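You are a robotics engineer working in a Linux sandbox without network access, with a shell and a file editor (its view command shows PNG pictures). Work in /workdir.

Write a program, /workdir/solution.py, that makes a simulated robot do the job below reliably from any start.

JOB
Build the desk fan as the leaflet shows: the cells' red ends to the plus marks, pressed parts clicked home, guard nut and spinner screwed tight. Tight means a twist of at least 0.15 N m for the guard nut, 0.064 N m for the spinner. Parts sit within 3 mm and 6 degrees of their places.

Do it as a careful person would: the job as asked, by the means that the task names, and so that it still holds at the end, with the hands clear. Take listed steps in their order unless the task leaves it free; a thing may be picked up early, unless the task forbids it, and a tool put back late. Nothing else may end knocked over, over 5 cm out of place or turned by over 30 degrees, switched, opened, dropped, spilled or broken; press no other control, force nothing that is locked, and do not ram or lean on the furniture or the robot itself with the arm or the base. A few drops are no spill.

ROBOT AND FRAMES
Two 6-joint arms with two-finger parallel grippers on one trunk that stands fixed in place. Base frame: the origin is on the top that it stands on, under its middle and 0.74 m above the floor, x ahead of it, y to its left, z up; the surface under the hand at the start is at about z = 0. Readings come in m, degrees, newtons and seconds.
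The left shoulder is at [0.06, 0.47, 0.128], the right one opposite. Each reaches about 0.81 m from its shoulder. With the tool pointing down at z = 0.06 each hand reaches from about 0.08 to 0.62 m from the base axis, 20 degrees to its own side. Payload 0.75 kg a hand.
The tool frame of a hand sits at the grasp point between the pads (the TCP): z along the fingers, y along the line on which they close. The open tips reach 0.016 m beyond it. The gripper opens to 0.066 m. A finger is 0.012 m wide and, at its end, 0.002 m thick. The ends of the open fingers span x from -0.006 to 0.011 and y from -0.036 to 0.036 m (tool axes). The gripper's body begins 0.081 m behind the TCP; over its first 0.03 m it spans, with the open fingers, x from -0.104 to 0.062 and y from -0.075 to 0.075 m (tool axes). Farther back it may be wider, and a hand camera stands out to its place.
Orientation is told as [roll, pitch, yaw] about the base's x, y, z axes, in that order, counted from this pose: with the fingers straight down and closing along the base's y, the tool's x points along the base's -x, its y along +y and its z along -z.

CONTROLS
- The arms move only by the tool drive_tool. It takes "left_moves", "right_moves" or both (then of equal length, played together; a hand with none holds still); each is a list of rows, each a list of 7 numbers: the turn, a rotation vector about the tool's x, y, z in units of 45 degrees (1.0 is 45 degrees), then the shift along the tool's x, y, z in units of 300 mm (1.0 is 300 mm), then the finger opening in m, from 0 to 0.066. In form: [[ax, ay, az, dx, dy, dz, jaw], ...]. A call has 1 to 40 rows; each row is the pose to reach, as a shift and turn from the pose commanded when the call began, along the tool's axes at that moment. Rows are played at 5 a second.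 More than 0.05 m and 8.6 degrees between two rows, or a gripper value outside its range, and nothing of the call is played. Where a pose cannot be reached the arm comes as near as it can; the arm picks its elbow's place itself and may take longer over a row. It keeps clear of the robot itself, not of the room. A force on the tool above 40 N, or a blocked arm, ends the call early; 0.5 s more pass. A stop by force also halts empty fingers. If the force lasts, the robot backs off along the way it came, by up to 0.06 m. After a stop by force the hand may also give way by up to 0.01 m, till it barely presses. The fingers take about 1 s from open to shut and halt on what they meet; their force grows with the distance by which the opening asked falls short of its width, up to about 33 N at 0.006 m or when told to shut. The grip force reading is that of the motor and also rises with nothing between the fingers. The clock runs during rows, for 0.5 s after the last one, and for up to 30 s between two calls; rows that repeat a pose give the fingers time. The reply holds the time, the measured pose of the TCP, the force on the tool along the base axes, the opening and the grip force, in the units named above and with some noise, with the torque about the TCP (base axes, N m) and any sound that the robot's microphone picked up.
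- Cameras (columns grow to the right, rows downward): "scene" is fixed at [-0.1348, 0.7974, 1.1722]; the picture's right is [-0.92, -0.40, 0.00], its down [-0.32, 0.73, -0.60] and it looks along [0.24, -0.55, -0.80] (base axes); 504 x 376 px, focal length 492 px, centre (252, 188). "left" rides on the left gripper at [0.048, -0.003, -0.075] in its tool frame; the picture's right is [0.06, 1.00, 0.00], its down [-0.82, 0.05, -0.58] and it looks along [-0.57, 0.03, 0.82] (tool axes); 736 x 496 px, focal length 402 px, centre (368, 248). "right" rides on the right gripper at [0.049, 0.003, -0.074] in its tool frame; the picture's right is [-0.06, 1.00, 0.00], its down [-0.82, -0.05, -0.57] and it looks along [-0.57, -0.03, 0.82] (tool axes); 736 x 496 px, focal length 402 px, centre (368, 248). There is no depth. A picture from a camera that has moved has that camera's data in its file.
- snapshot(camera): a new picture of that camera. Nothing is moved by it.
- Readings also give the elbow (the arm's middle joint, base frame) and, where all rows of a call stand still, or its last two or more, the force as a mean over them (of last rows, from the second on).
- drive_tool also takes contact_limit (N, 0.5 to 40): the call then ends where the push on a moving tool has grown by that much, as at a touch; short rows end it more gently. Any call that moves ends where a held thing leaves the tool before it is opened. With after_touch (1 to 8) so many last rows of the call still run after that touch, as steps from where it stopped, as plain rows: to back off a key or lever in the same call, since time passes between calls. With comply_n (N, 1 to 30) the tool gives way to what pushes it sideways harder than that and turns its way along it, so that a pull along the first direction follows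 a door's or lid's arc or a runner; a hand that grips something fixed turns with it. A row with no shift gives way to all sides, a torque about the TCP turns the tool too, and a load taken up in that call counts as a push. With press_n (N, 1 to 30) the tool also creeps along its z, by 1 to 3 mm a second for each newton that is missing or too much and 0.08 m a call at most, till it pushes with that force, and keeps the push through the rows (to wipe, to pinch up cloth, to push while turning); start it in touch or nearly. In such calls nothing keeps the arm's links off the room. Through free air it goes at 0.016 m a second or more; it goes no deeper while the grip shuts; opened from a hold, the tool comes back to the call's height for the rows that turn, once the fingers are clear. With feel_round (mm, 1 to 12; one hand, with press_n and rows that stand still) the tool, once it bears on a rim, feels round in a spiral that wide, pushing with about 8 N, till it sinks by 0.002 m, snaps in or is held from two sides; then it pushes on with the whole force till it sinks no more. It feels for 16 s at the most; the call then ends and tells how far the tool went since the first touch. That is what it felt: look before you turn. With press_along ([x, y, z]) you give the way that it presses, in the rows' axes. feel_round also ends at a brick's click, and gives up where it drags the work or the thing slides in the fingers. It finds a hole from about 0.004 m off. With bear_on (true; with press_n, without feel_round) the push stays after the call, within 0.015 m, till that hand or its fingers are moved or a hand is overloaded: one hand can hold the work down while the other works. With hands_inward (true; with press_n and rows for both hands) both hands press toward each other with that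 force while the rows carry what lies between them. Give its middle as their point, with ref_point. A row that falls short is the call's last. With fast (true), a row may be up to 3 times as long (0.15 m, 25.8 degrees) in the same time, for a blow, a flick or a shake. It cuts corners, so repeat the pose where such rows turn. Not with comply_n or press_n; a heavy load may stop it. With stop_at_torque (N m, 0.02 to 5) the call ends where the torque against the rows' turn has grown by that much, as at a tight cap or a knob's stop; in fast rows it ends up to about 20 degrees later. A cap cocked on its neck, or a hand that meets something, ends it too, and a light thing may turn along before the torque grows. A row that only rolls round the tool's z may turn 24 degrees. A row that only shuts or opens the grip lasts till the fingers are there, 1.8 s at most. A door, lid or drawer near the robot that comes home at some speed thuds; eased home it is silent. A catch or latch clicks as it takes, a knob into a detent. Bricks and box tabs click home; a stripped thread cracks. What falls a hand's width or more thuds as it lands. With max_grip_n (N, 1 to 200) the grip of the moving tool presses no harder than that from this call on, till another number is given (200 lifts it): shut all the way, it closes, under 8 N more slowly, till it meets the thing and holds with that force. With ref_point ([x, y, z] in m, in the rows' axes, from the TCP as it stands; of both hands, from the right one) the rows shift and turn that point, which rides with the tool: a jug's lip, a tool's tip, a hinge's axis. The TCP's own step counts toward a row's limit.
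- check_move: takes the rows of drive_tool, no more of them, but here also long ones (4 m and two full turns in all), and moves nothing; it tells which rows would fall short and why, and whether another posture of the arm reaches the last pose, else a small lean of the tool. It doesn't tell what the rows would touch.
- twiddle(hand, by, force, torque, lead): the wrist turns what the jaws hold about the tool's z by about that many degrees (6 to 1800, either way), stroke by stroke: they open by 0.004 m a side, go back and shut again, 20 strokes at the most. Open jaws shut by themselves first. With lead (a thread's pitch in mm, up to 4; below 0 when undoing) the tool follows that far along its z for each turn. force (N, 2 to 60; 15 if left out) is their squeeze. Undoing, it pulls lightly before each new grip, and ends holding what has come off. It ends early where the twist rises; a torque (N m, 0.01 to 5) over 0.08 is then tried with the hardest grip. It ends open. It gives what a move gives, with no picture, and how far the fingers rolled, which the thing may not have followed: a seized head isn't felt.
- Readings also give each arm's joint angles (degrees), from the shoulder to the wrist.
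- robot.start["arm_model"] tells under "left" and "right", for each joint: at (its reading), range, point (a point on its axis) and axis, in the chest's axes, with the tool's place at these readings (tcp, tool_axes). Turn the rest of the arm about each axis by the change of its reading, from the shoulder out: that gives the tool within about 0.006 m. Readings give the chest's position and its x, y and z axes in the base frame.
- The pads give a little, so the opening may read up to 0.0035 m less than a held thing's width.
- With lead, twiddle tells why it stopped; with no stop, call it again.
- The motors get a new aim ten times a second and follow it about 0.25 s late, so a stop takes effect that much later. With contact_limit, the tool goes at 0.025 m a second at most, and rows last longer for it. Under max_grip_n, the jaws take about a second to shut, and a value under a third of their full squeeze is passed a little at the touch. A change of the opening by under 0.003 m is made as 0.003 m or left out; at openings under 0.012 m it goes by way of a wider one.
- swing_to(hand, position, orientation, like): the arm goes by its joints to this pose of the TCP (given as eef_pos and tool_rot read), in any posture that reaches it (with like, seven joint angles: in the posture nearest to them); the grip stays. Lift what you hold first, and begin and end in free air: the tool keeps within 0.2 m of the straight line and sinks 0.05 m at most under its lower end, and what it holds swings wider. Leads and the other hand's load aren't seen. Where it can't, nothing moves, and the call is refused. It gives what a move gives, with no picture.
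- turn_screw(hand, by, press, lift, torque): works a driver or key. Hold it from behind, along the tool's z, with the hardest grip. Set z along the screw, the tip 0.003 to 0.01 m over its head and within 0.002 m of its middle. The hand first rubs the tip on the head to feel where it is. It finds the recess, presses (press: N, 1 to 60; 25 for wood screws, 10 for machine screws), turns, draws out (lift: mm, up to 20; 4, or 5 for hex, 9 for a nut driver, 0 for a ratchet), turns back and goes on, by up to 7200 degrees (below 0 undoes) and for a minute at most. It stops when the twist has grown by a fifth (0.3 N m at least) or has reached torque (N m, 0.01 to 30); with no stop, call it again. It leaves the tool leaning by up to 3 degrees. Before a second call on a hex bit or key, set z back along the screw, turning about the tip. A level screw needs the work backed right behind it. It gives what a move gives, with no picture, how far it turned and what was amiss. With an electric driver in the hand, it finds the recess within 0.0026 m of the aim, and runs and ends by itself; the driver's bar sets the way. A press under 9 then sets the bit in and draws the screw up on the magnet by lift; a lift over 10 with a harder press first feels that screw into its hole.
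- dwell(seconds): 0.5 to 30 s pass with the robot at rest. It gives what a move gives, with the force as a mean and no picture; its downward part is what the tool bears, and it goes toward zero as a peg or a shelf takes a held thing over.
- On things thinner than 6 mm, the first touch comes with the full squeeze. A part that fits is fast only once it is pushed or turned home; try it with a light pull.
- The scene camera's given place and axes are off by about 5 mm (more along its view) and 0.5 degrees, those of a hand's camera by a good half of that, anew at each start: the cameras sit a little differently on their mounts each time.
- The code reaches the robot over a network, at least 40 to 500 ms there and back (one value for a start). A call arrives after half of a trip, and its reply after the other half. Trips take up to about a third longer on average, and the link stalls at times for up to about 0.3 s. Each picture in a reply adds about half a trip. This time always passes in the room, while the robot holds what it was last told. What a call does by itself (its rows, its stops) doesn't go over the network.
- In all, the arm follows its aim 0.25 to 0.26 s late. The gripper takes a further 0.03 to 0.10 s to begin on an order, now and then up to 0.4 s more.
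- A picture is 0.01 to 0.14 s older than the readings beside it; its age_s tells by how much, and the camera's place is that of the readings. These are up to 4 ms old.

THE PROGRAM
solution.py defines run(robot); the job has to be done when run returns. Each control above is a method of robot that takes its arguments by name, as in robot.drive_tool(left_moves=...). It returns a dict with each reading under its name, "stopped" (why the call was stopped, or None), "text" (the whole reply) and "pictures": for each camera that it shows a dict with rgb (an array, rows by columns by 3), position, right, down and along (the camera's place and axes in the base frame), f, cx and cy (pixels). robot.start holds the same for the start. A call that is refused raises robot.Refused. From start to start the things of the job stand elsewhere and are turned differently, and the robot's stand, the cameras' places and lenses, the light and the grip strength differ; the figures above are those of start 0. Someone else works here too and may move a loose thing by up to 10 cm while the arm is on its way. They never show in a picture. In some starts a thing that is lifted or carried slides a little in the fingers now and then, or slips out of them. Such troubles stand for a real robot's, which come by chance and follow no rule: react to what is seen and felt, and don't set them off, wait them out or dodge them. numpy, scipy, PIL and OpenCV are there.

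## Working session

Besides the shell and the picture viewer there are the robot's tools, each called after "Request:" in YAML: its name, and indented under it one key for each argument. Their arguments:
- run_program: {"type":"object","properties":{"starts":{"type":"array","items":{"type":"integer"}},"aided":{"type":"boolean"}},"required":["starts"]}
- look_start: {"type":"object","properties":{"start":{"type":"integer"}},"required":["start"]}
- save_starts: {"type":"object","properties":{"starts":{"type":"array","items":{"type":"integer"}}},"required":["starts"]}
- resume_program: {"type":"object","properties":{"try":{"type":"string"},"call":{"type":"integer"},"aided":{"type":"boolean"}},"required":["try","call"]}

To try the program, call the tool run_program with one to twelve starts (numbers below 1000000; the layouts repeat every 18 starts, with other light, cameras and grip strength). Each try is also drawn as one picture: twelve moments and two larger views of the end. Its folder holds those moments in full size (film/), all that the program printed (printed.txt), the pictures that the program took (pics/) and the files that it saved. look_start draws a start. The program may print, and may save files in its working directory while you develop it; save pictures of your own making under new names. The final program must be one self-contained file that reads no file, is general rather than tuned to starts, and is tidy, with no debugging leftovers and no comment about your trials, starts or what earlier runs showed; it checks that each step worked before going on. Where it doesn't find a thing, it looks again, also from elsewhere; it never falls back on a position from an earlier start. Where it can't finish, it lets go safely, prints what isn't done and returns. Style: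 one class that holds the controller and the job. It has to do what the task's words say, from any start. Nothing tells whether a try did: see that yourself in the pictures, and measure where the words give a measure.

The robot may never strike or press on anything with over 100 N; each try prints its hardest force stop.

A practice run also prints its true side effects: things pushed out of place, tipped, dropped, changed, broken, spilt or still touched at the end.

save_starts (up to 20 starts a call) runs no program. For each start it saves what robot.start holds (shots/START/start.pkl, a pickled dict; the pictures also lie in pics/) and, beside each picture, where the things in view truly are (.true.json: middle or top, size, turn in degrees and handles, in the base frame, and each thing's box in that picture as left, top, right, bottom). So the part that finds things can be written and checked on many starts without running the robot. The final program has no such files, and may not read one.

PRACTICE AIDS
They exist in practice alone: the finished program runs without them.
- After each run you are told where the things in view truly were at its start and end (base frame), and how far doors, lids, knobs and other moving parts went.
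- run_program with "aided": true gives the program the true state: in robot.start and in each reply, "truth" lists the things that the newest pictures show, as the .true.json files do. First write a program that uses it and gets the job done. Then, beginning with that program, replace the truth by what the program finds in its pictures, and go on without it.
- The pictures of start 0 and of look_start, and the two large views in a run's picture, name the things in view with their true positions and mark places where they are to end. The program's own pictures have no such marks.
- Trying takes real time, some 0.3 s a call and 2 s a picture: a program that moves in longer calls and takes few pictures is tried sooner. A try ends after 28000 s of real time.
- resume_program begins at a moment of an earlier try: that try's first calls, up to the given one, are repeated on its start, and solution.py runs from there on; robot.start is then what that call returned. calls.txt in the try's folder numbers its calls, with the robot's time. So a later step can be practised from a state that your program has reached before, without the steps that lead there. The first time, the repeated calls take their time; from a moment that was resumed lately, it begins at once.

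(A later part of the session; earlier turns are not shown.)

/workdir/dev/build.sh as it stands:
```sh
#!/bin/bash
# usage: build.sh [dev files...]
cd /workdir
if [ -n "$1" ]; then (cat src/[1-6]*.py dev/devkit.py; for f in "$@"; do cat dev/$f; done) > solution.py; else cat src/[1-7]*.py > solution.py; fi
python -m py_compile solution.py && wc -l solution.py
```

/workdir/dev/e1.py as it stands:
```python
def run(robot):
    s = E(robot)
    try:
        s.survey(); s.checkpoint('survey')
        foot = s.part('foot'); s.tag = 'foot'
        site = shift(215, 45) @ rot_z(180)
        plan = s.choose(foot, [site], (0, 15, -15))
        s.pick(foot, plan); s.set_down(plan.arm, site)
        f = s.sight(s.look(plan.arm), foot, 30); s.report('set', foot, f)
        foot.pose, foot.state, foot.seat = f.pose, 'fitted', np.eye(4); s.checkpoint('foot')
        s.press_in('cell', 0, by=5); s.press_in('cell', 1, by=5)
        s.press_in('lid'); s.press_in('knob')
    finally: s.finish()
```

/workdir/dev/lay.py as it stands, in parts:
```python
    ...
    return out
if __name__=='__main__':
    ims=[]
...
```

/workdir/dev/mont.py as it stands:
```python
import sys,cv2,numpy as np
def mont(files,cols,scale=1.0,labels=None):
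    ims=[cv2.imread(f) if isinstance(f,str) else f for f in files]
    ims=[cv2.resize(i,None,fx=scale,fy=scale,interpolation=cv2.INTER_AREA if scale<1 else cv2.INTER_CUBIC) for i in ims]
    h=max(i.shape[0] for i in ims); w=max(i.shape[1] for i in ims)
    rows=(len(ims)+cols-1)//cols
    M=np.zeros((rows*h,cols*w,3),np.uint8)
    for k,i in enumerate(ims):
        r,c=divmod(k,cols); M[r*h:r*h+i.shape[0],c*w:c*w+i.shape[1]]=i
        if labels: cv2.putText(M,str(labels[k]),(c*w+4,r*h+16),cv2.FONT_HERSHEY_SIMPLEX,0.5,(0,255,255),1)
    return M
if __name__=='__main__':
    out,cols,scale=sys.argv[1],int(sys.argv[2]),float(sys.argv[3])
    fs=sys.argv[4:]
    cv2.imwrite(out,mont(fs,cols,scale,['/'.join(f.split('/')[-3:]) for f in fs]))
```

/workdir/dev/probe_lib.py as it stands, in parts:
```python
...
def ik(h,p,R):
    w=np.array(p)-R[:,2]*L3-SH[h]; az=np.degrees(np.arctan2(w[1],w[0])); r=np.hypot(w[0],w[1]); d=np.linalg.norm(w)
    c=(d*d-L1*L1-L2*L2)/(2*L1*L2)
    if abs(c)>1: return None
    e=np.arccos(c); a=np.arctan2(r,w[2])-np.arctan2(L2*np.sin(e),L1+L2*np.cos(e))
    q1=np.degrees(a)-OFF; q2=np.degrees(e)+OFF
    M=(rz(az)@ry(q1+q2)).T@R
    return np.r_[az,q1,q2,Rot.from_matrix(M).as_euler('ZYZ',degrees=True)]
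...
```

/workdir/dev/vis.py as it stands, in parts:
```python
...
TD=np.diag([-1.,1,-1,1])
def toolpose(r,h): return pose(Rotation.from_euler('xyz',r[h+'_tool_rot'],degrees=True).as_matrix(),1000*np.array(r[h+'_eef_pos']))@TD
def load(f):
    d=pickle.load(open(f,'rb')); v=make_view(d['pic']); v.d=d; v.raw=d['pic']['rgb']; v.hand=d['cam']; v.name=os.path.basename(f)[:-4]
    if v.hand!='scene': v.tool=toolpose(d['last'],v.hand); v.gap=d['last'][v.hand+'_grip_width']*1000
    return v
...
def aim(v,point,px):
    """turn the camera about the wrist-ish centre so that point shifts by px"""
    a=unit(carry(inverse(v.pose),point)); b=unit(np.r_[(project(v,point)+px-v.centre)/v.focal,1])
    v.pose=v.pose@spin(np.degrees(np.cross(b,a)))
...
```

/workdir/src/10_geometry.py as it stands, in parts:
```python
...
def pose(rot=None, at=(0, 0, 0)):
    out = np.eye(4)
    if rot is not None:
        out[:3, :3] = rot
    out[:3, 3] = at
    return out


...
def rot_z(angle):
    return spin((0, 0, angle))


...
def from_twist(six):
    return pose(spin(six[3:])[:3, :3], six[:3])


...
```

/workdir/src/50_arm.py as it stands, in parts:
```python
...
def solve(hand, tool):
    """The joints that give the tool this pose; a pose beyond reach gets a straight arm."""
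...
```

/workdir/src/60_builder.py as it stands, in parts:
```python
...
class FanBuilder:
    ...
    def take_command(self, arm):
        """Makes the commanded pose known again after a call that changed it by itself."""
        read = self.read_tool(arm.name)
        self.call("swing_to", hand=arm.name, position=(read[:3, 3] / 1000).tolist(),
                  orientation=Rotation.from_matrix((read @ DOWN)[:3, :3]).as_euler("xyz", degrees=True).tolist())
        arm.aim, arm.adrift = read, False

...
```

```bash
cd /workdir/runs/008_start2; cat dev.txt | cut -c1-220; ls *.pkl | tr '\n' ' '; ls pics | head -3; head -5 calls.txt | cut -c1-200; tail -2 calls.txt | cut -c1-200
```

```text
[44 t97 r57] left [-0.71 -0.06  0.34  1.49 -0.88 -3.52  1.09  0.16  1.84  0.14 -0.15  0.04] 2.58
[44 t97 r57] right [-1.1  -0.18  0.05  2.36  1.07 -0.48  0.15  3.56  2.61  0.08 -0.2   0.21] 2.58
[44 t97 r57] foot [ 0.76  0.97  0.77 -0.06  0.03 -0.24]
[44 t97 r57] back guard [ 0.45  0.19 -0.51  0.02 -0.02 -0.3 ]
[44 t97 r57] front guard [-0.12 -1.6  -0.15  0.03 -0.04 -0.14]
[44 t97 r57] checkpoint survey
[46 t107 r61] pick far foot share 0.99 outline 1.00 n 500 [-0.07  0.15 -0.  ]
[48 t109 r62] pick near foot share 0.97 outline 0.95 n 500 [ 0.08 -0.2  -0.04]
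[56 t118 r67] gap 24.1 32.6 miss [ 1.15 -0.09  3.07  0.07  0.03 -0.21] moved [-0.1   0.26 -0.    0.    0.   -0.  ]
[58 t120 r69] held 0.92 397 [ 0.11  0.   -0.35  0.19  0.05  0.02] gap 24.1 [0.0, -1.6, -14.4]
[69 t135 r79] set foot share 0.97 outline 0.97 n 500 [-0.12 -0.39 -0.02]
[69 t135 r79] checkpoint foot
[69 t135 r79] --- cell left 38.2
[72 t144 r83] pick far cell share 0.78 outline 0.85 n 228 [0.27 0.99 0.16]
[74 t146 r84] pick near cell share 0.78 outline 0.84 n 228 [ 0.55  0.13 -0.05]
[79 t152 r87] gap 16.4 33.2 miss [ 0.04  0.18  0.96 -0.26  0.27  0.21] moved [ 0.  -0.   0.2  0.   0.   0. ]
[81 t154 r89] held 0.85 182 [-0.38 -0.01  1.53  0.05  1.47 -0.02] gap 16.4 [5.5, -1.2, -6.5]
[83 t161 r94]   held 0.79 183 [ 0.47 -0.03 -2.02  0.14  0.91  0.02]
[83 t161 r94]   fan foot 0.92/350 [ 0.03 -0.01  0.    0.    0.    0.1 ]
[90 t170 r101]   held 0.78 183 [ 0.13 -0.05 -0.37  0.05 -0.16  0.05]
[90 t170 r101]   fan foot 0.92/350 [ 0.21  0.44  0.    0.    0.   -0.01]
[95 t175 r105] lined up off [-0.71 -0.47 11.9 ] [0.14 0.29 0.06] F [-5.9  0.5 -2.7] gap 16.4
[96 t176 r105] in 8 off [ 0.88 -0.61  8.22] [ 0.01 -0.2  -0.05] F [ 3.2 -1.3  5. ] gap 16.4
[97 t177 r106] in 5 off [ 0.3  -0.65  6.21] [-0.08 -0.16  0.04] F [ 1.1 -1.8  7.1] gap 16.4
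[98 t178 r107] in 2 off [ 0.15 -0.61  5.11] [-0.13 -0.25  0.04] F [-1.3 -1.6 10.7] gap 16.4
[99 t180 r108] push 5 off [-0.08 -0.57  4.63] [ 0.   -0.2  -0.06] F [-0.6  0.7  7.6] gap 16.4
[100 t181 r109] push 10 off [-1.13 -0.23  1.71] [-0.01  0.24  0.02] F [ 6.4 -0.2  8.8] gap 16.4
   #101 drive_tool {'heard': 'snap'}
[101 t183 r110] push 15 off [-1.06 -0.17 -0.18] [-0.06  0.15  0.02] F [ 9.5 -1.  19.6] gap 16.4
[102 t184 r111] push 20 off [-1.09 -0.19 -1.28] [-0.15 -0.03  0.01] F [ 4.6  0.4 23.9] gap 16.4
[103 t186 r112] push 25 off [-1.1  -0.32 -2.68] [-0.19 -0.12  0.11] F [10.3 -0.2 26. ] gap 16.4
[104 t188 r114] push 29 off [-1.1  -0.61 -3.66] [-0.11 -0.16  0.1 ] F [10.2  0.2 27.4] gap 16.4
[109 t192 r118]   after foot 0.91/350 cell 0.82/229 rel [ 0.55 -0.43 -1.25  0.04  0.16 -0.29]
[110 t192 r119] checkpoint cell1
[110 t192 r119] --- cell left 38.2
[113 t203 r124] pick far cell share 0.84 outline 0.93 n 226 [-0.61 -0.02 -0.28]
[115 t205 r125] pick near cell share 0.79 outline 0.87 n 226 [ 0.04 -0.06 -0.05]
[120 t212 r128] gap 16.4 32.7 miss [-0.1  -0.3   0.28 -0.04  0.13 -0.07] moved [ 0.13  0.38  1.1   0.11 -0.09  0.11]
[122 t214 r130] held 0.78 179 [-0.43  0.02  1.26  0.93  0.33 -0.08] gap 16.4 [0.5, -1.9, -10.4]
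[124 t218 r134]   held 0.63 180 [-0.31 -0.12 -2.45 -0.12 -0.58 -0.08]
[124 t218 r134]   fan foot 0.92/350 cell 0.60/155 [-0.56 -0.1   0.    0.    0.   -0.17]
[131 t227 r141]   held 0.63 181 [-0.47 -0.08 -0.85 -0.08  0.51 -0.02]
[131 t227 r141]   fan foot 0.97/350 cell 0.45/143 [0.15 0.08 0.   0.   0.   0.19]
[134 t230 r143] lined up off [ 0.15 -0.   11.85] [-0.12 -0.08 -0.16] F [-8.1  0.4  2.4] gap 16.4
[135 t231 r144] in 8 off [0.28 0.1  9.17] [ 0.19 -0.34 -0.18] F [-2.9  1.3  4.5] gap 16.4
[136 t232 r145] in 5 off [0.32 0.41 7.28] [ 0.27 -0.16  0.11] F [0.8 0.6 7.4] gap 16.4
[137 t233 r146] in 2 off [-0.02  0.52  5.48] [ 0.22 -0.25  0.11] F [2.3 0.7 9. ] gap 16.4
[138 t234 r147] push 5 off [-0.15  0.62  4.48] [ 0.17 -0.12  0.2 ] F [-7.7  0.5  5.5] gap 16.4
[139 t236 r148] push 10 off [-0.51  1.02  1.69] [0.34 0.02 0.09] F [-3.1  0.8  9.2] gap 16.4
   #140 drive_tool {'heard': 'snap'}
[140 t238 r150] push 15 off [-0.42  0.6  -1.11] [0.28 0.15 0.09] F [ 8.4 -0.  17.9] gap 16.4
[141 t239 r151] push 20 off [-0.55  0.62 -2.09] [ 0.42 -0.02  0.08] F [ 5.7  0.6 21.7] gap 16.4
[142 t241 r153] push 25 off [-0.54  0.81 -3.39] [ 0.38 -0.11  0.07] F [ 8.6 -0.6 25.7] gap 16.4
[143 t242 r154] push 29 off [-0.72  0.47 -5.18] [ 0.42 -0.24 -0.04] F [ 3.7 -0.4 23.8] gap 16.4
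[148 t247 r158]   after foot 0.95/350 cell 0.71/163 cell 0.77/226 rel [-0.26 -0.62 -1.08  0.14 -0.08  0.05]
[149 t247 r159] checkpoint cell2
[149 t247 r159] --- lid left 66.0
[152 t254 r162] pick far lid share 1.00 outline 1.00 n 208 [-0.33  0.67 -0.79]
[154 t257 r164] pick near lid share 1.00 outline 1.00 n 214 [0.51 0.36 0.01]
[162 t266 r168] gap 58.1 32.9 miss [-1.04 -0.26  0.78  0.13 -0.13  0.19] moved [-0.07  0.8   0.1  -0.3  -0.02  0.  ]
[164 t268 r170] held 1.0 176 [-0.18  0.03  2.25  0.1  -0.18  0.06] gap 58.1 [1.1, -1.2, -9.6]
[166 t271 r174]   held 0.97 176 [ 0.24  0.03 -2.26 -0.07 -0.1  -0.03]
[166 t271 r174]   fan foot 0.79/219 cell 0.00/0 cell 0.00/0 [ 0.12  0.    0.    0.    0.   -0.03]
[174 t280 r183]   held 0.99 177 [ 0.16  0.11 -0.35 -0.14 -0.52 -0.19]
[174 t280 r183]   fan foot 0.86/170 cell 0.00/0 cell 0.00/0 [ 0.15 -0.25  0.    0.    0.   -0.15]
[176 t282 r184] lined up off [0.05 0.21 9.44] [ 0.18  0.01 -0.11] F [-10.2   0.1   2. ] gap 58.1
[177 t283 r185] in 5 off [-0.15  0.06  4.65] [ 0.08  0.27 -0.13] F [ 2.3 -0.4  5.7] gap 58.1
[178 t284 r186] in 2 off [-0.1   0.19  1.66] [ 0.07  0.5  -0.14] F [-0.3 -0.3  6.5] gap 58.1
   #179 drive_tool {'heard': 'snap'}
[179 t286 r188] push 5 off [-0.54  0.18 -0.03] [ 0.07  0.27 -0.14] F [ 9.8 -0.4 14.4] gap 58.1
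[180 t288 r189] push 10 off [-0.54  0.18 -0.13] [ 0.07  0.27 -0.14] F [ 8.6  0.2 20.6] gap 58.1
[181 t289 r191] push 15 off [-0.5   0.15 -0.13] [ 0.02  0.18 -0.14] F [ 9.6 -0.1 23.1] gap 58.1
[182 t291 r193] push 20 off [-0.47  0.19 -0.13] [ 0.11  0.14 -0.15] F [ 5.6 -0.8 26.2] gap 58.1
[183 t292 r195] push 25 off [-0.22  0.24 -0.63] [ 0.2   0.1  -0.15] F [13.2  0.4 33.3] gap 58.1
[184 t294 r196] push 29 off [-0.25  0.39 -1.92] [ 0.2  -0.13 -0.05] F [ 5.9 -1.4 29.9] gap 58.1
[189 t299 r201]   after foot 0.97/350 cell 0.00/0 cell 0.00/0 lid 0.88/209 rel [ 0.2   0.01 -0.61  0.02  0.   -0.21]
[190 t299 r202] checkpoint lid1
[190 t299 r202] --- knob left 42.0
[193 t308 r207] pick far knob share 0.52 outline 0.71 n 161 [ 0.16  0.19 -9.77]
[195 t310 r209] pick near knob share 0.55 outline 0.72 n 181 [  0.27  -0.06 -11.55]
[203 t318 r214] gap 20.6 32.8 miss [ 0.26 -0.14 -0.36  0.05  0.01 -0.1 ] moved [ 0.76  1.02 -0.01 -0.3   0.08  0.  ]
[205 t320 r217] held 0.49 113 [-0.9  -0.02  1.64 -0.07  1.87  0.  ] gap 20.6 [0.2, 0.3, -8.3]
[207 t325 r221]   held 0.69 112 [-0.7   0.45 -1.32 -0.22  0.05  0.01]
[207 t325 r221]   fan foot 0.96/338 cell 0.00/0 cell 0.00/0 lid 0.80/5 [-0.23  0.17  0.    0.    0.    0.09]
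[214 t334 r228]   held 0.73 113 [-0.18  0.09 -0.46 -0.4  -0.25  0.01]
[214 t334 r228]   fan foot 0.95/317 cell 0.00/0 cell 0.00/0 lid 1.00/7 [ 0.18  0.21  0.    0.    0.   -0.05]
[216 t336 r230] lined up off [-0.06 -0.04 11.06] [ 0.03  0.01 -0.11] F [18.2 -0.  -2.2] gap 20.6
[217 t337 r231] in 8 off [-1.03  0.88  9.04] [-0.26  0.14 -0.11] F [ 2.1 -0.7  4.8] gap 20.6
[218 t338 r232] in 5 off [0.14 0.68 7.66] [-0.08 -0.08 -0.12] F [1.9 0.3 7.1] gap 20.6
[219 t339 r233] in 2 off [0.11 0.15 3.66] [-0.09 -0.08 -0.24] F [4.6 0.4 5.6] gap 20.6
[220 t340 r234] push 5 off [0.16 0.18 2.67] [-0.   -0.19 -0.24] F [ 5.5 -0.7 11.9] gap 20.6
[221 t342 r235] push 10 off [0.15 0.13 2.56] [-0.1  -0.18 -0.04] F [ 2.5 -0.6 14. ] gap 20.6
   #222 drive_tool {'heard': 'snap'}
[222 t344 r237] push 15 off [0.39 0.27 1.47] [-0.1  -0.18 -0.15] F [11.9  0.1 19.5] gap 20.6
[223 t345 r238] push 20 off [0.09 0.34 0.57] [-0.1  -0.18 -0.05] F [15.   0.3 25.7] gap 20.6
[224 t347 r239] push 25 off [-0.36  0.17 -0.92] [-0.01 -0.19 -0.06] F [15.2  0.5 26.5] gap 21.0
[225 t348 r241] push 29 off [-1.21  0.45 -3.32] [0.01 0.01 0.04] F [11.1 -0.4 28.6] gap 21.0
[230 t353 r246]   after foot 0.98/350 cell 0.00/0 cell 0.00/0 lid 0.92/13 knob 0.77/181 rel [-0.24  0.17 -0.59 -0.01 -0.12  0.  ]
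[231 t353 r247] checkpoint knob1
001_l_survey.pkl 002_l_survey.pkl 003_l_survey.pkl 004_l_survey.pkl 005_l_survey.pkl 006_l_survey.pkl 007_l_foot.pkl 008_l_foot.pkl 009_l_foot.pkl 010_r_survey.pkl 011_r_survey.pkl 012_r_survey.pkl 013_r_survey.pkl 014_r_survey.pkl 015_r_survey.pkl 016_r_foot.pkl 017_r_foot.pkl 018_r_foot.pkl 019_r_foot.pkl 020_r_foot.pkl 021_r_foot.pkl 022_r_foot.pkl 023_r_foot.pkl 024_l_cell.pkl 025_l_cell.pkl 026_l_cell.pkl 027_l_cell.pkl 028_r_cell_high.pkl 029_l_cell.pkl 030_r_cell_pressed.pkl 031_l_cell.pkl 032_r_cell_done.pkl 033_l_cell.pkl 034_l_cell.pkl 035_l_cell.pkl 036_l_cell.pkl 037_r_cell_high.pkl 038_l_cell.pkl 039_r_cell_pressed.pkl 040_l_cell.pkl 041_r_cell_done.pkl 042_l_lid.pkl 043_l_lid.pkl 044_l_lid.pkl 045_l_lid.pkl 046_r_lid_high.pkl 047_l_lid.pkl 048_r_lid_pressed.pkl 049_l_lid.pkl 050_r_lid_done.pkl 051_l_knob.pkl 052_l_knob.pkl 053_l_knob.pkl 054_l_knob.pkl 055_r_knob_high.pkl 056_l_knob.pkl 057_r_knob_pressed.pkl 058_l_knob.pkl 059_r_knob_done.pkl cp_cell1.pkl cp_cell2.pkl cp_foot.pkl cp_knob1.pkl cp_lid1.pkl cp_survey.pkl log.pkl 000_left.json
000_left.png
000_right.json
1 0.8 s swing_to
2 4.7 s drive_tool
3 5.5 s swing_to
4 7.5 s drive_tool
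5 10.3 s drive_tool
230 353.4 s snapshot
231 353.6 s snapshot
```

```bash
cd /workdir/dev
cat > show.py <<'EOF'
import sys,pickle,glob,cv2,numpy as np
sys.path.insert(0,'/workdir/dev'); from mont import mont
# show.py run cols scale x0,y0,x1,y1 n1 n2 ...   (suffix r = turn upside down)
run,cols,scale=sys.argv[1],int(sys.argv[2]),float(sys.argv[3]); x0,y0,x1,y1=map(int,sys.argv[4].split(','))
ims=[];names=[]
for n in sys.argv[5:]:
    f=glob.glob(f'/workdir/runs/{run}*/{int(n.rstrip("r")):03d}_*.pkl')[0]; im=pickle.load(open(f,'rb'))['pic']['rgb'][y0:y1,x0:x1,::-1]
    if n.endswith('r'): im=im[::-1,::-1]
    ims.append((255*(im/255.)**0.85).astype(np.uint8)); names.append(f.split('/')[-1][:-4])
cv2.imwrite('/workdir/dev/m1.png',mont(ims,cols,scale,names))
EOF
python show.py 008 3 1.6 200,60,540,280 28r 30r 41r 46r 50r 55r 57r 59r 58
```

```text
(no output)
```

View /workdir/dev/m1.png

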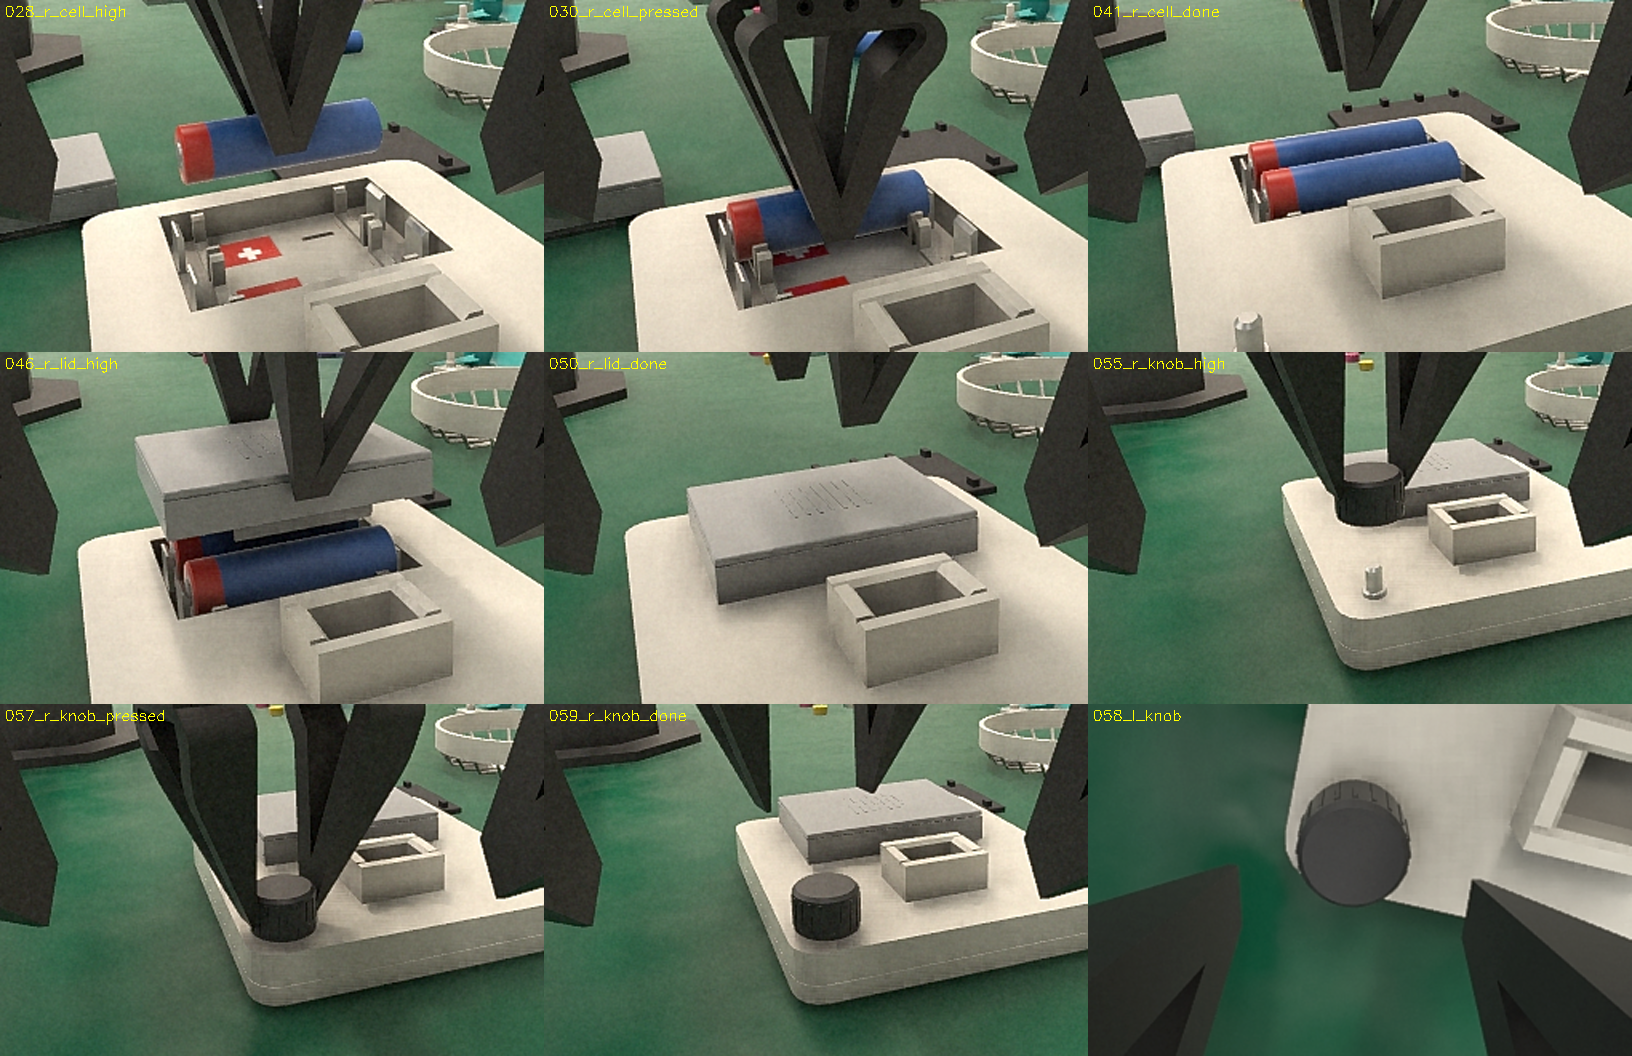

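```bash
cd /workdir/dev; cat > t10.py <<'EOF'
from vis import *
def replay(run):
    L=pickle.load(open(glob.glob(f'../runs/{run}*/log.pkl')[0],'rb')); aim={}; out=[]
    for n,name,kw,r in L:
        if name=='swing_to': aim[kw['hand']]=pose(Rotation.from_euler('xyz',kw['orientation'],degrees=True).as_matrix(),1000*np.array(kw['position']))@TD; continue
        for h in('left','right'):
            if h+'_moves' in kw and h in aim:
                row=np.array(kw[h+'_moves'][-1]); aim[h]=aim[h]@from_twist(np.r_[row[3:6]*300,row[:3]*45])
                out.append((n,h,len(kw[h+'_moves']),solve(h,aim[h]),solve(h,toolpose(r,h)),toolpose(r,h),r))
    return out
if __name__=='__main__':
  prev=None
  for n,h,rows,qc,qm,T,r in replay(sys.argv[1]):
    if any(int(a)<=n<=int(b) for a,b in (x.split('-') for x in sys.argv[2:])) and prev: 
        A=rot_z(-qm[0])[:3,:3]; a=np.array(r[h+'_joint angles'])[[0,1,3,4,5,6]]*([-1,1,1,1,1,-1] if h=='left' else 1)
        print(n,rows,'dcmd',(qc-prev[0])[:5],'dq',(qm-prev[1])[:5],'e',(qc-qm)[:5],'dx',np.round(A@(T-prev[2])[:3,3],1),'jr-ik',(a-qm)[[1,2,4]])
    prev=qc,qm,T
EOF
python t10.py 008 50-54 85-95 155-160 195-201
```

```text
50 2 dcmd [ 0.   -1.55  0.49  0.06 -0.94] dq [-0.01  0.08  0.38 -0.03 -0.67] e [-0.07 -2.25  0.54  0.27 -0.75] dx [ 0.4 -0.2 -2.7] jr-ik [-0.    0.07  0.01]
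51 2 dcmd [-0.   -0.1   0.06  0.09 -0.21] dq [-0.06 -0.12  0.62  0.26 -0.83] e [-0.02 -2.23 -0.01  0.1  -0.13] dx [ 0.1  0.3 -2. ] jr-ik [0.02 0.06 0.04]
52 2 dcmd [ 0.2  -0.02 -1.35 -0.21  0.73] dq [ 0.02  0.01 -0.95  0.01  0.93] e [ 0.17 -2.27 -0.41 -0.12 -0.33] dx [1.3 0.2 4.7] jr-ik [0.   0.01 0.01]
53 2 dcmd [ 0.04 -0.03  0.98 -0.1  -0.36] dq [ 0.04 -0.1   1.16 -0.12 -1.04] e [ 0.17 -2.19 -0.59 -0.11  0.36] dx [-1.8  0.  -4.9] jr-ik [ 0.01 -0.05  0.05]
54 2 dcmd [ 0.01  2.06 -0.68  0.01  0.08] dq [ 0.05  0.01 -0.04 -0.1   0.04] e [ 0.13 -0.15 -1.23  0.    0.4 ] dx [0.1 0.1 0.1] jr-ik [-0.01 -0.01  0.01]
86 2 dcmd [-143.4    11.03  -19.53    1.65   52.91] dq [-143.53   11.16  -19.66    2.97   52.4 ] e [ 0.04 -0.1  -0.15 -0.1  -0.13] dx [-78.6  74.6 -40.4] jr-ik [ 0.01  0.01 -0.04]
87 2 dcmd [-0.19  0.08  0.09  0.01 -0.25] dq [ 0.03  0.07  0.17 -0.05 -0.33] e [-0.18 -0.09 -0.23 -0.04 -0.05] dx [ 0.   0.1 -1.3] jr-ik [ 0.04 -0.06 -0.01]
88 2 dcmd [-0.05 -0.99 -0.6  -0.02  0.41] dq [-0.11  0.02 -0.24 -0.05  0.36] e [-0.12 -1.09 -0.59 -0.01  0.  ] dx [ 0.2 -0.9  1. ] jr-ik [ 0.02  0.08 -0.07]
89 2 dcmd [ 0.21 -0.03  0.53  0.14 -0.33] dq [-0.02 -0.01 -0.02  0.2  -0.07] e [ 0.11 -1.12 -0.04 -0.07 -0.26] dx [0.3 0.5 0.1] jr-ik [ 0.03  0.1  -0.01]
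91 2 dcmd [-0.31  1.3   0.21  0.1  -0.54] dq [ 0.01  0.34  0.1  -0.11 -0.62] e [-0.21 -0.15  0.06  0.14 -0.18] dx [ 1.1 -0.2 -2.9] jr-ik [-0.01 -0.    0.01]
92 2 dcmd [-0.06  0.13  0.25  0.12 -0.31] dq [-0.    0.11  0.23  0.09 -0.39] e [-0.26 -0.13  0.08  0.17 -0.1 ] dx [-0.2  0.3 -1.9] jr-ik [-0.02  0.06 -0.09]
93 2 dcmd [-0.05  0.    0.05  0.06  0.26] dq [-0.02  0.04  0.09  0.05 -0.04] e [-0.29 -0.17  0.04  0.18  0.2 ] dx [-0.4 -0.  -0.7] jr-ik [ 0.04 -0.02 -0.06]
94 2 dcmd [-0.04 -0.98  0.01 -0.01  0.09] dq [-0.21  0.04  0.03  0.25  0.38] e [-0.12 -1.19  0.02 -0.08 -0.09] dx [-1.6 -0.7 -0.4] jr-ik [ 0.    0.04 -0.04]
95 2 dcmd [ 0.37 -0.06 -0.7  -0.16 -0.29] dq [ 0.01 -0.   -0.15 -0.05  0.05] e [ 0.24 -1.24 -0.53 -0.18 -0.43] dx [ 0.7 -0.1  0.7] jr-ik [ 0.01  0.09 -0.09]
155 2 dcmd [ 0.1   1.38  0.88 -0.1  -2.31] dq [ 0.04  1.28  0.93 -0.07 -2.31] e [ 0.07  0.22 -0.04 -0.07 -0.31] dx [ -0.2   0.1 -10.7] jr-ik [-0.03 -0.01 -0.01]
156 2 dcmd [ 0.04  0.61  0.25 -0.05 -0.83] dq [-0.01  0.6   0.35  0.01 -0.85] e [ 0.12  0.24 -0.13 -0.13 -0.3 ] dx [-0.4 -0.  -4.6] jr-ik [-0.03  0.05 -0.07]
157 2 dcmd [ 0.05  0.3   0.03 -0.05 -0.4 ] dq [ 0.1   0.47 -0.03  0.05 -0.24] e [ 0.08  0.07 -0.07 -0.23 -0.46] dx [ 0.3  0.7 -2.4] jr-ik [-0.01  0.08 -0.02]
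158 2 dcmd [-0.32 -2.51  0.05 -0.09 -0.11] dq [-0.03 -0.47  0.01 -0.42 -0.08] e [-0.22 -1.97 -0.03  0.1  -0.49] dx [ 1.  -1.3  2.5] jr-ik [-0.03  0.07 -0.04]
159 2 dcmd [ 0.    2.4   0.03  0.43 -0.06] dq [-0.02  0.23  0.06  0.32 -0.55] e [-0.2   0.2  -0.05  0.22  0.  ] dx [ 1.1  0.8 -1.5] jr-ik [ 0.03  0.01 -0.09]
160 2 dcmd [0.3  0.06 0.   0.01 0.66] dq [0.14 0.17 0.07 0.12 0.15] e [-0.03  0.08 -0.12  0.11  0.51] dx [-1.3  1.  -1.2] jr-ik [0.06 0.05 0.05]
196 2 dcmd [ 0.07  0.9   0.97  0.09 -1.95] dq [-0.    0.91  0.96  0.09 -1.85] e [-0.04 -0.19  0.33 -0.14 -0.69] dx [ -1.    0.3 -10.8] jr-ik [ 0.02  0.02 -0.07]
197 2 dcmd [ 0.02  0.39  0.33 -0.11 -0.81] dq [-0.02  0.47  0.26 -0.1  -0.85] e [-0.01 -0.28  0.41 -0.15 -0.65] dx [ 0.5 -0.4 -4.5] jr-ik [ 0.04 -0.04  0.09]
198 2 dcmd [ 0.03  0.19  0.19 -0.04 -0.35] dq [ 0.03  0.15  0.13 -0.09 -0.4 ] e [-0.01 -0.24  0.48 -0.11 -0.6 ] dx [ 0.3 -0.  -1.6] jr-ik [-0.    0.03  0.08]
199 2 dcmd [-0.   -2.03  0.07 -0.01  0.87] dq [-0.04  0.01  0.22 -0.04  0.28] e [ 0.02 -2.28  0.33 -0.08 -0.01] dx [-2.4 -0.4 -1. ] jr-ik [-0.02  0.02  0.  ]
200 2 dcmd [ 0.04 -0.03 -1.16  0.03 -0.84] dq [ 0.04 -0.06 -0.32 -0.01 -0.35] e [ 0.02 -2.26 -0.51 -0.03 -0.51] dx [3.4 0.3 1.8] jr-ik [ 0.05 -0.06  0.15]
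201 2 dcmd [-0.   -0.    1.08  0.06  0.67] dq [ 0.   -0.06  0.24  0.02  0.14] e [ 0.01 -2.2   0.33  0.    0.03] dx [-1.9  0.1 -0.6] jr-ik [ 0.01 -0.    0.01]
```

```bash
cd /workdir/dev; cat > t11.py <<'EOF'
from t10 import *
import probe_lib as pl
def data(run):
    out={'left':[],'right':[]}
    if run[:3]<'007':
        L=pickle.load(open(glob.glob(f'../runs/{run}*/log.pkl')[0],'rb')); last={}
        for e in L:
            h=e['h']; r=e['read']
            if r['stopped'] or e['kw'] or any('reach' in k for k in r): break
            Q=[pl.ik(h,*c) for c in e['cmd']]
            if any(q is None for q in Q): break
            qm=solve(h,toolpose(r,h))
            if h in last and len(Q)<=3 and np.abs(Q[-1]-last[h][0]).max()<.01: out[h].append((Q[-1]-qm,last[h][1],qm))
            if len(Q)>5: last[h]=(Q[-1],np.where(np.abs(Q[-1]-Q[-5])>1.0,np.sign(Q[-1]-Q[-5]),0)*(np.abs(Q[-1]-Q[0])>3))
            elif h in last and np.abs(Q[-1]-last[h][0]).max()>.01: del last[h]
    return out
for run in('003_start4','005_start2','005_start3'):
  for h,D in data(run).items():
    if len(D)<8: continue
    e,d,q=map(np.array,zip(*D)); print(run,h,len(D))
    for k in range(6):
        m=d[:,k]!=0; s1,s2=np.sin(np.radians(q[:,1]+11)),np.sin(np.radians(q[:,1]+q[:,2])); s3=np.sin(np.radians(q[:,1]+q[:,2]+q[:,4]))
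        A=np.c_[d[:,k],np.ones(len(q))]
        if k==1: A=np.c_[A,s1]
        if k==2: A=np.c_[A,s2-.9]
        if k==4: A=np.c_[A,s3]
        if m.sum()<5: continue
        c=np.linalg.lstsq(A[m],e[m,k],rcond=None)[0]; print('  ',k,m.sum(),c,'res %.2f'%(A[m]@c-e[m,k]).std())
EOF
python t11.py
```

```text
005_start2 left 24
   0 11 [0.05 0.07] res 0.12
   1 13 [ 0.96 -0.09 -0.21] res 0.39
   2 16 [ 0.79 -0.71 -1.24] res 0.37
   3 15 [-0.27 -0.05] res 0.69
   4 18 [ 0.36  0.27 -0.23] res 0.32
   5 24 [ 0.07 -0.03] res 0.52
005_start2 right 16
   0 13 [ 0.04 -0.23] res 0.09
   1 14 [ 1.07  0.1  -1.8 ] res 0.32
   2 14 [-0.07  0.6  -1.76] res 0.70
   3 12 [-0.    0.83] res 0.22
   4 14 [ 0.04 -0.31  0.84] res 0.34
   5 16 [ 0.21 -0.27] res 0.21
005_start3 left 21
   0 13 [0.08 0.05] res 0.11
   1 11 [ 1.34  1.67 -4.31] res 0.18
   2 15 [ 0.5  -0.26  5.97] res 0.73
   3 17 [ 0.04 -0.25] res 0.25
   4 15 [ 0.11 -0.32  0.66] res 0.31
   5 21 [0.22 0.15] res 0.23
005_start3 right 10
   0 7 [ 0.08 -0.1 ] res 0.03
   1 8 [ 1.03  0.9  -2.34] res 0.30
   2 10 [0.01 0.02 5.26] res 0.65
   3 8 [0.05 0.36] res 0.13
   4 7 [ 0.16 -0.26  1.28] res 0.33
   5 10 [ 0.31 -0.12] res 0.12
```

```bash
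cd /workdir; ls; ls src dev runs; wc -l src/*.py dev/*.py
```

```text
__pycache__
dev
pics
runs
shots
solution.py
src
start0
dev:
aided.py
build.sh
calib.pkl
crop.py
devkit.py
e1.py
footposes.pkl
lay.py
m1.png
m2.png
models.py
mont.py
pfit.py
probe_lib.py
show.py
t1.py
t10.py
t11.py
t2.py
t3.py
t4.py
t5.py
t6.py
t7.py
t8.py
t9.py
vis.py

runs:
002_start0
003_start2
003_start4
004_start4
005_start2
005_start3
007_start2
007_start4
008_start2

src:
10_geometry.py
20_solids.py
30_parts.py
40_vision.py
50_arm.py
60_builder.py
   95 src/10_geometry.py
  139 src/20_solids.py
  145 src/30_parts.py
  234 src/40_vision.py
  193 src/50_arm.py
  338 src/60_builder.py
   99 dev/aided.py
    6 dev/crop.py
   37 dev/devkit.py
   13 dev/e1.py
   31 dev/lay.py
   73 dev/models.py
   15 dev/mont.py
   58 dev/pfit.py
   65 dev/probe_lib.py
   10 dev/show.py
   14 dev/t1.py
   17 dev/t10.py
   28 dev/t11.py
   10 dev/t2.py
   28 dev/t3.py
   10 dev/t4.py
   12 dev/t5.py
   28 dev/t6.py
   13 dev/t7.py
    9 dev/t8.py
   29 dev/t9.py
   44 dev/vis.py
 1793 total
```

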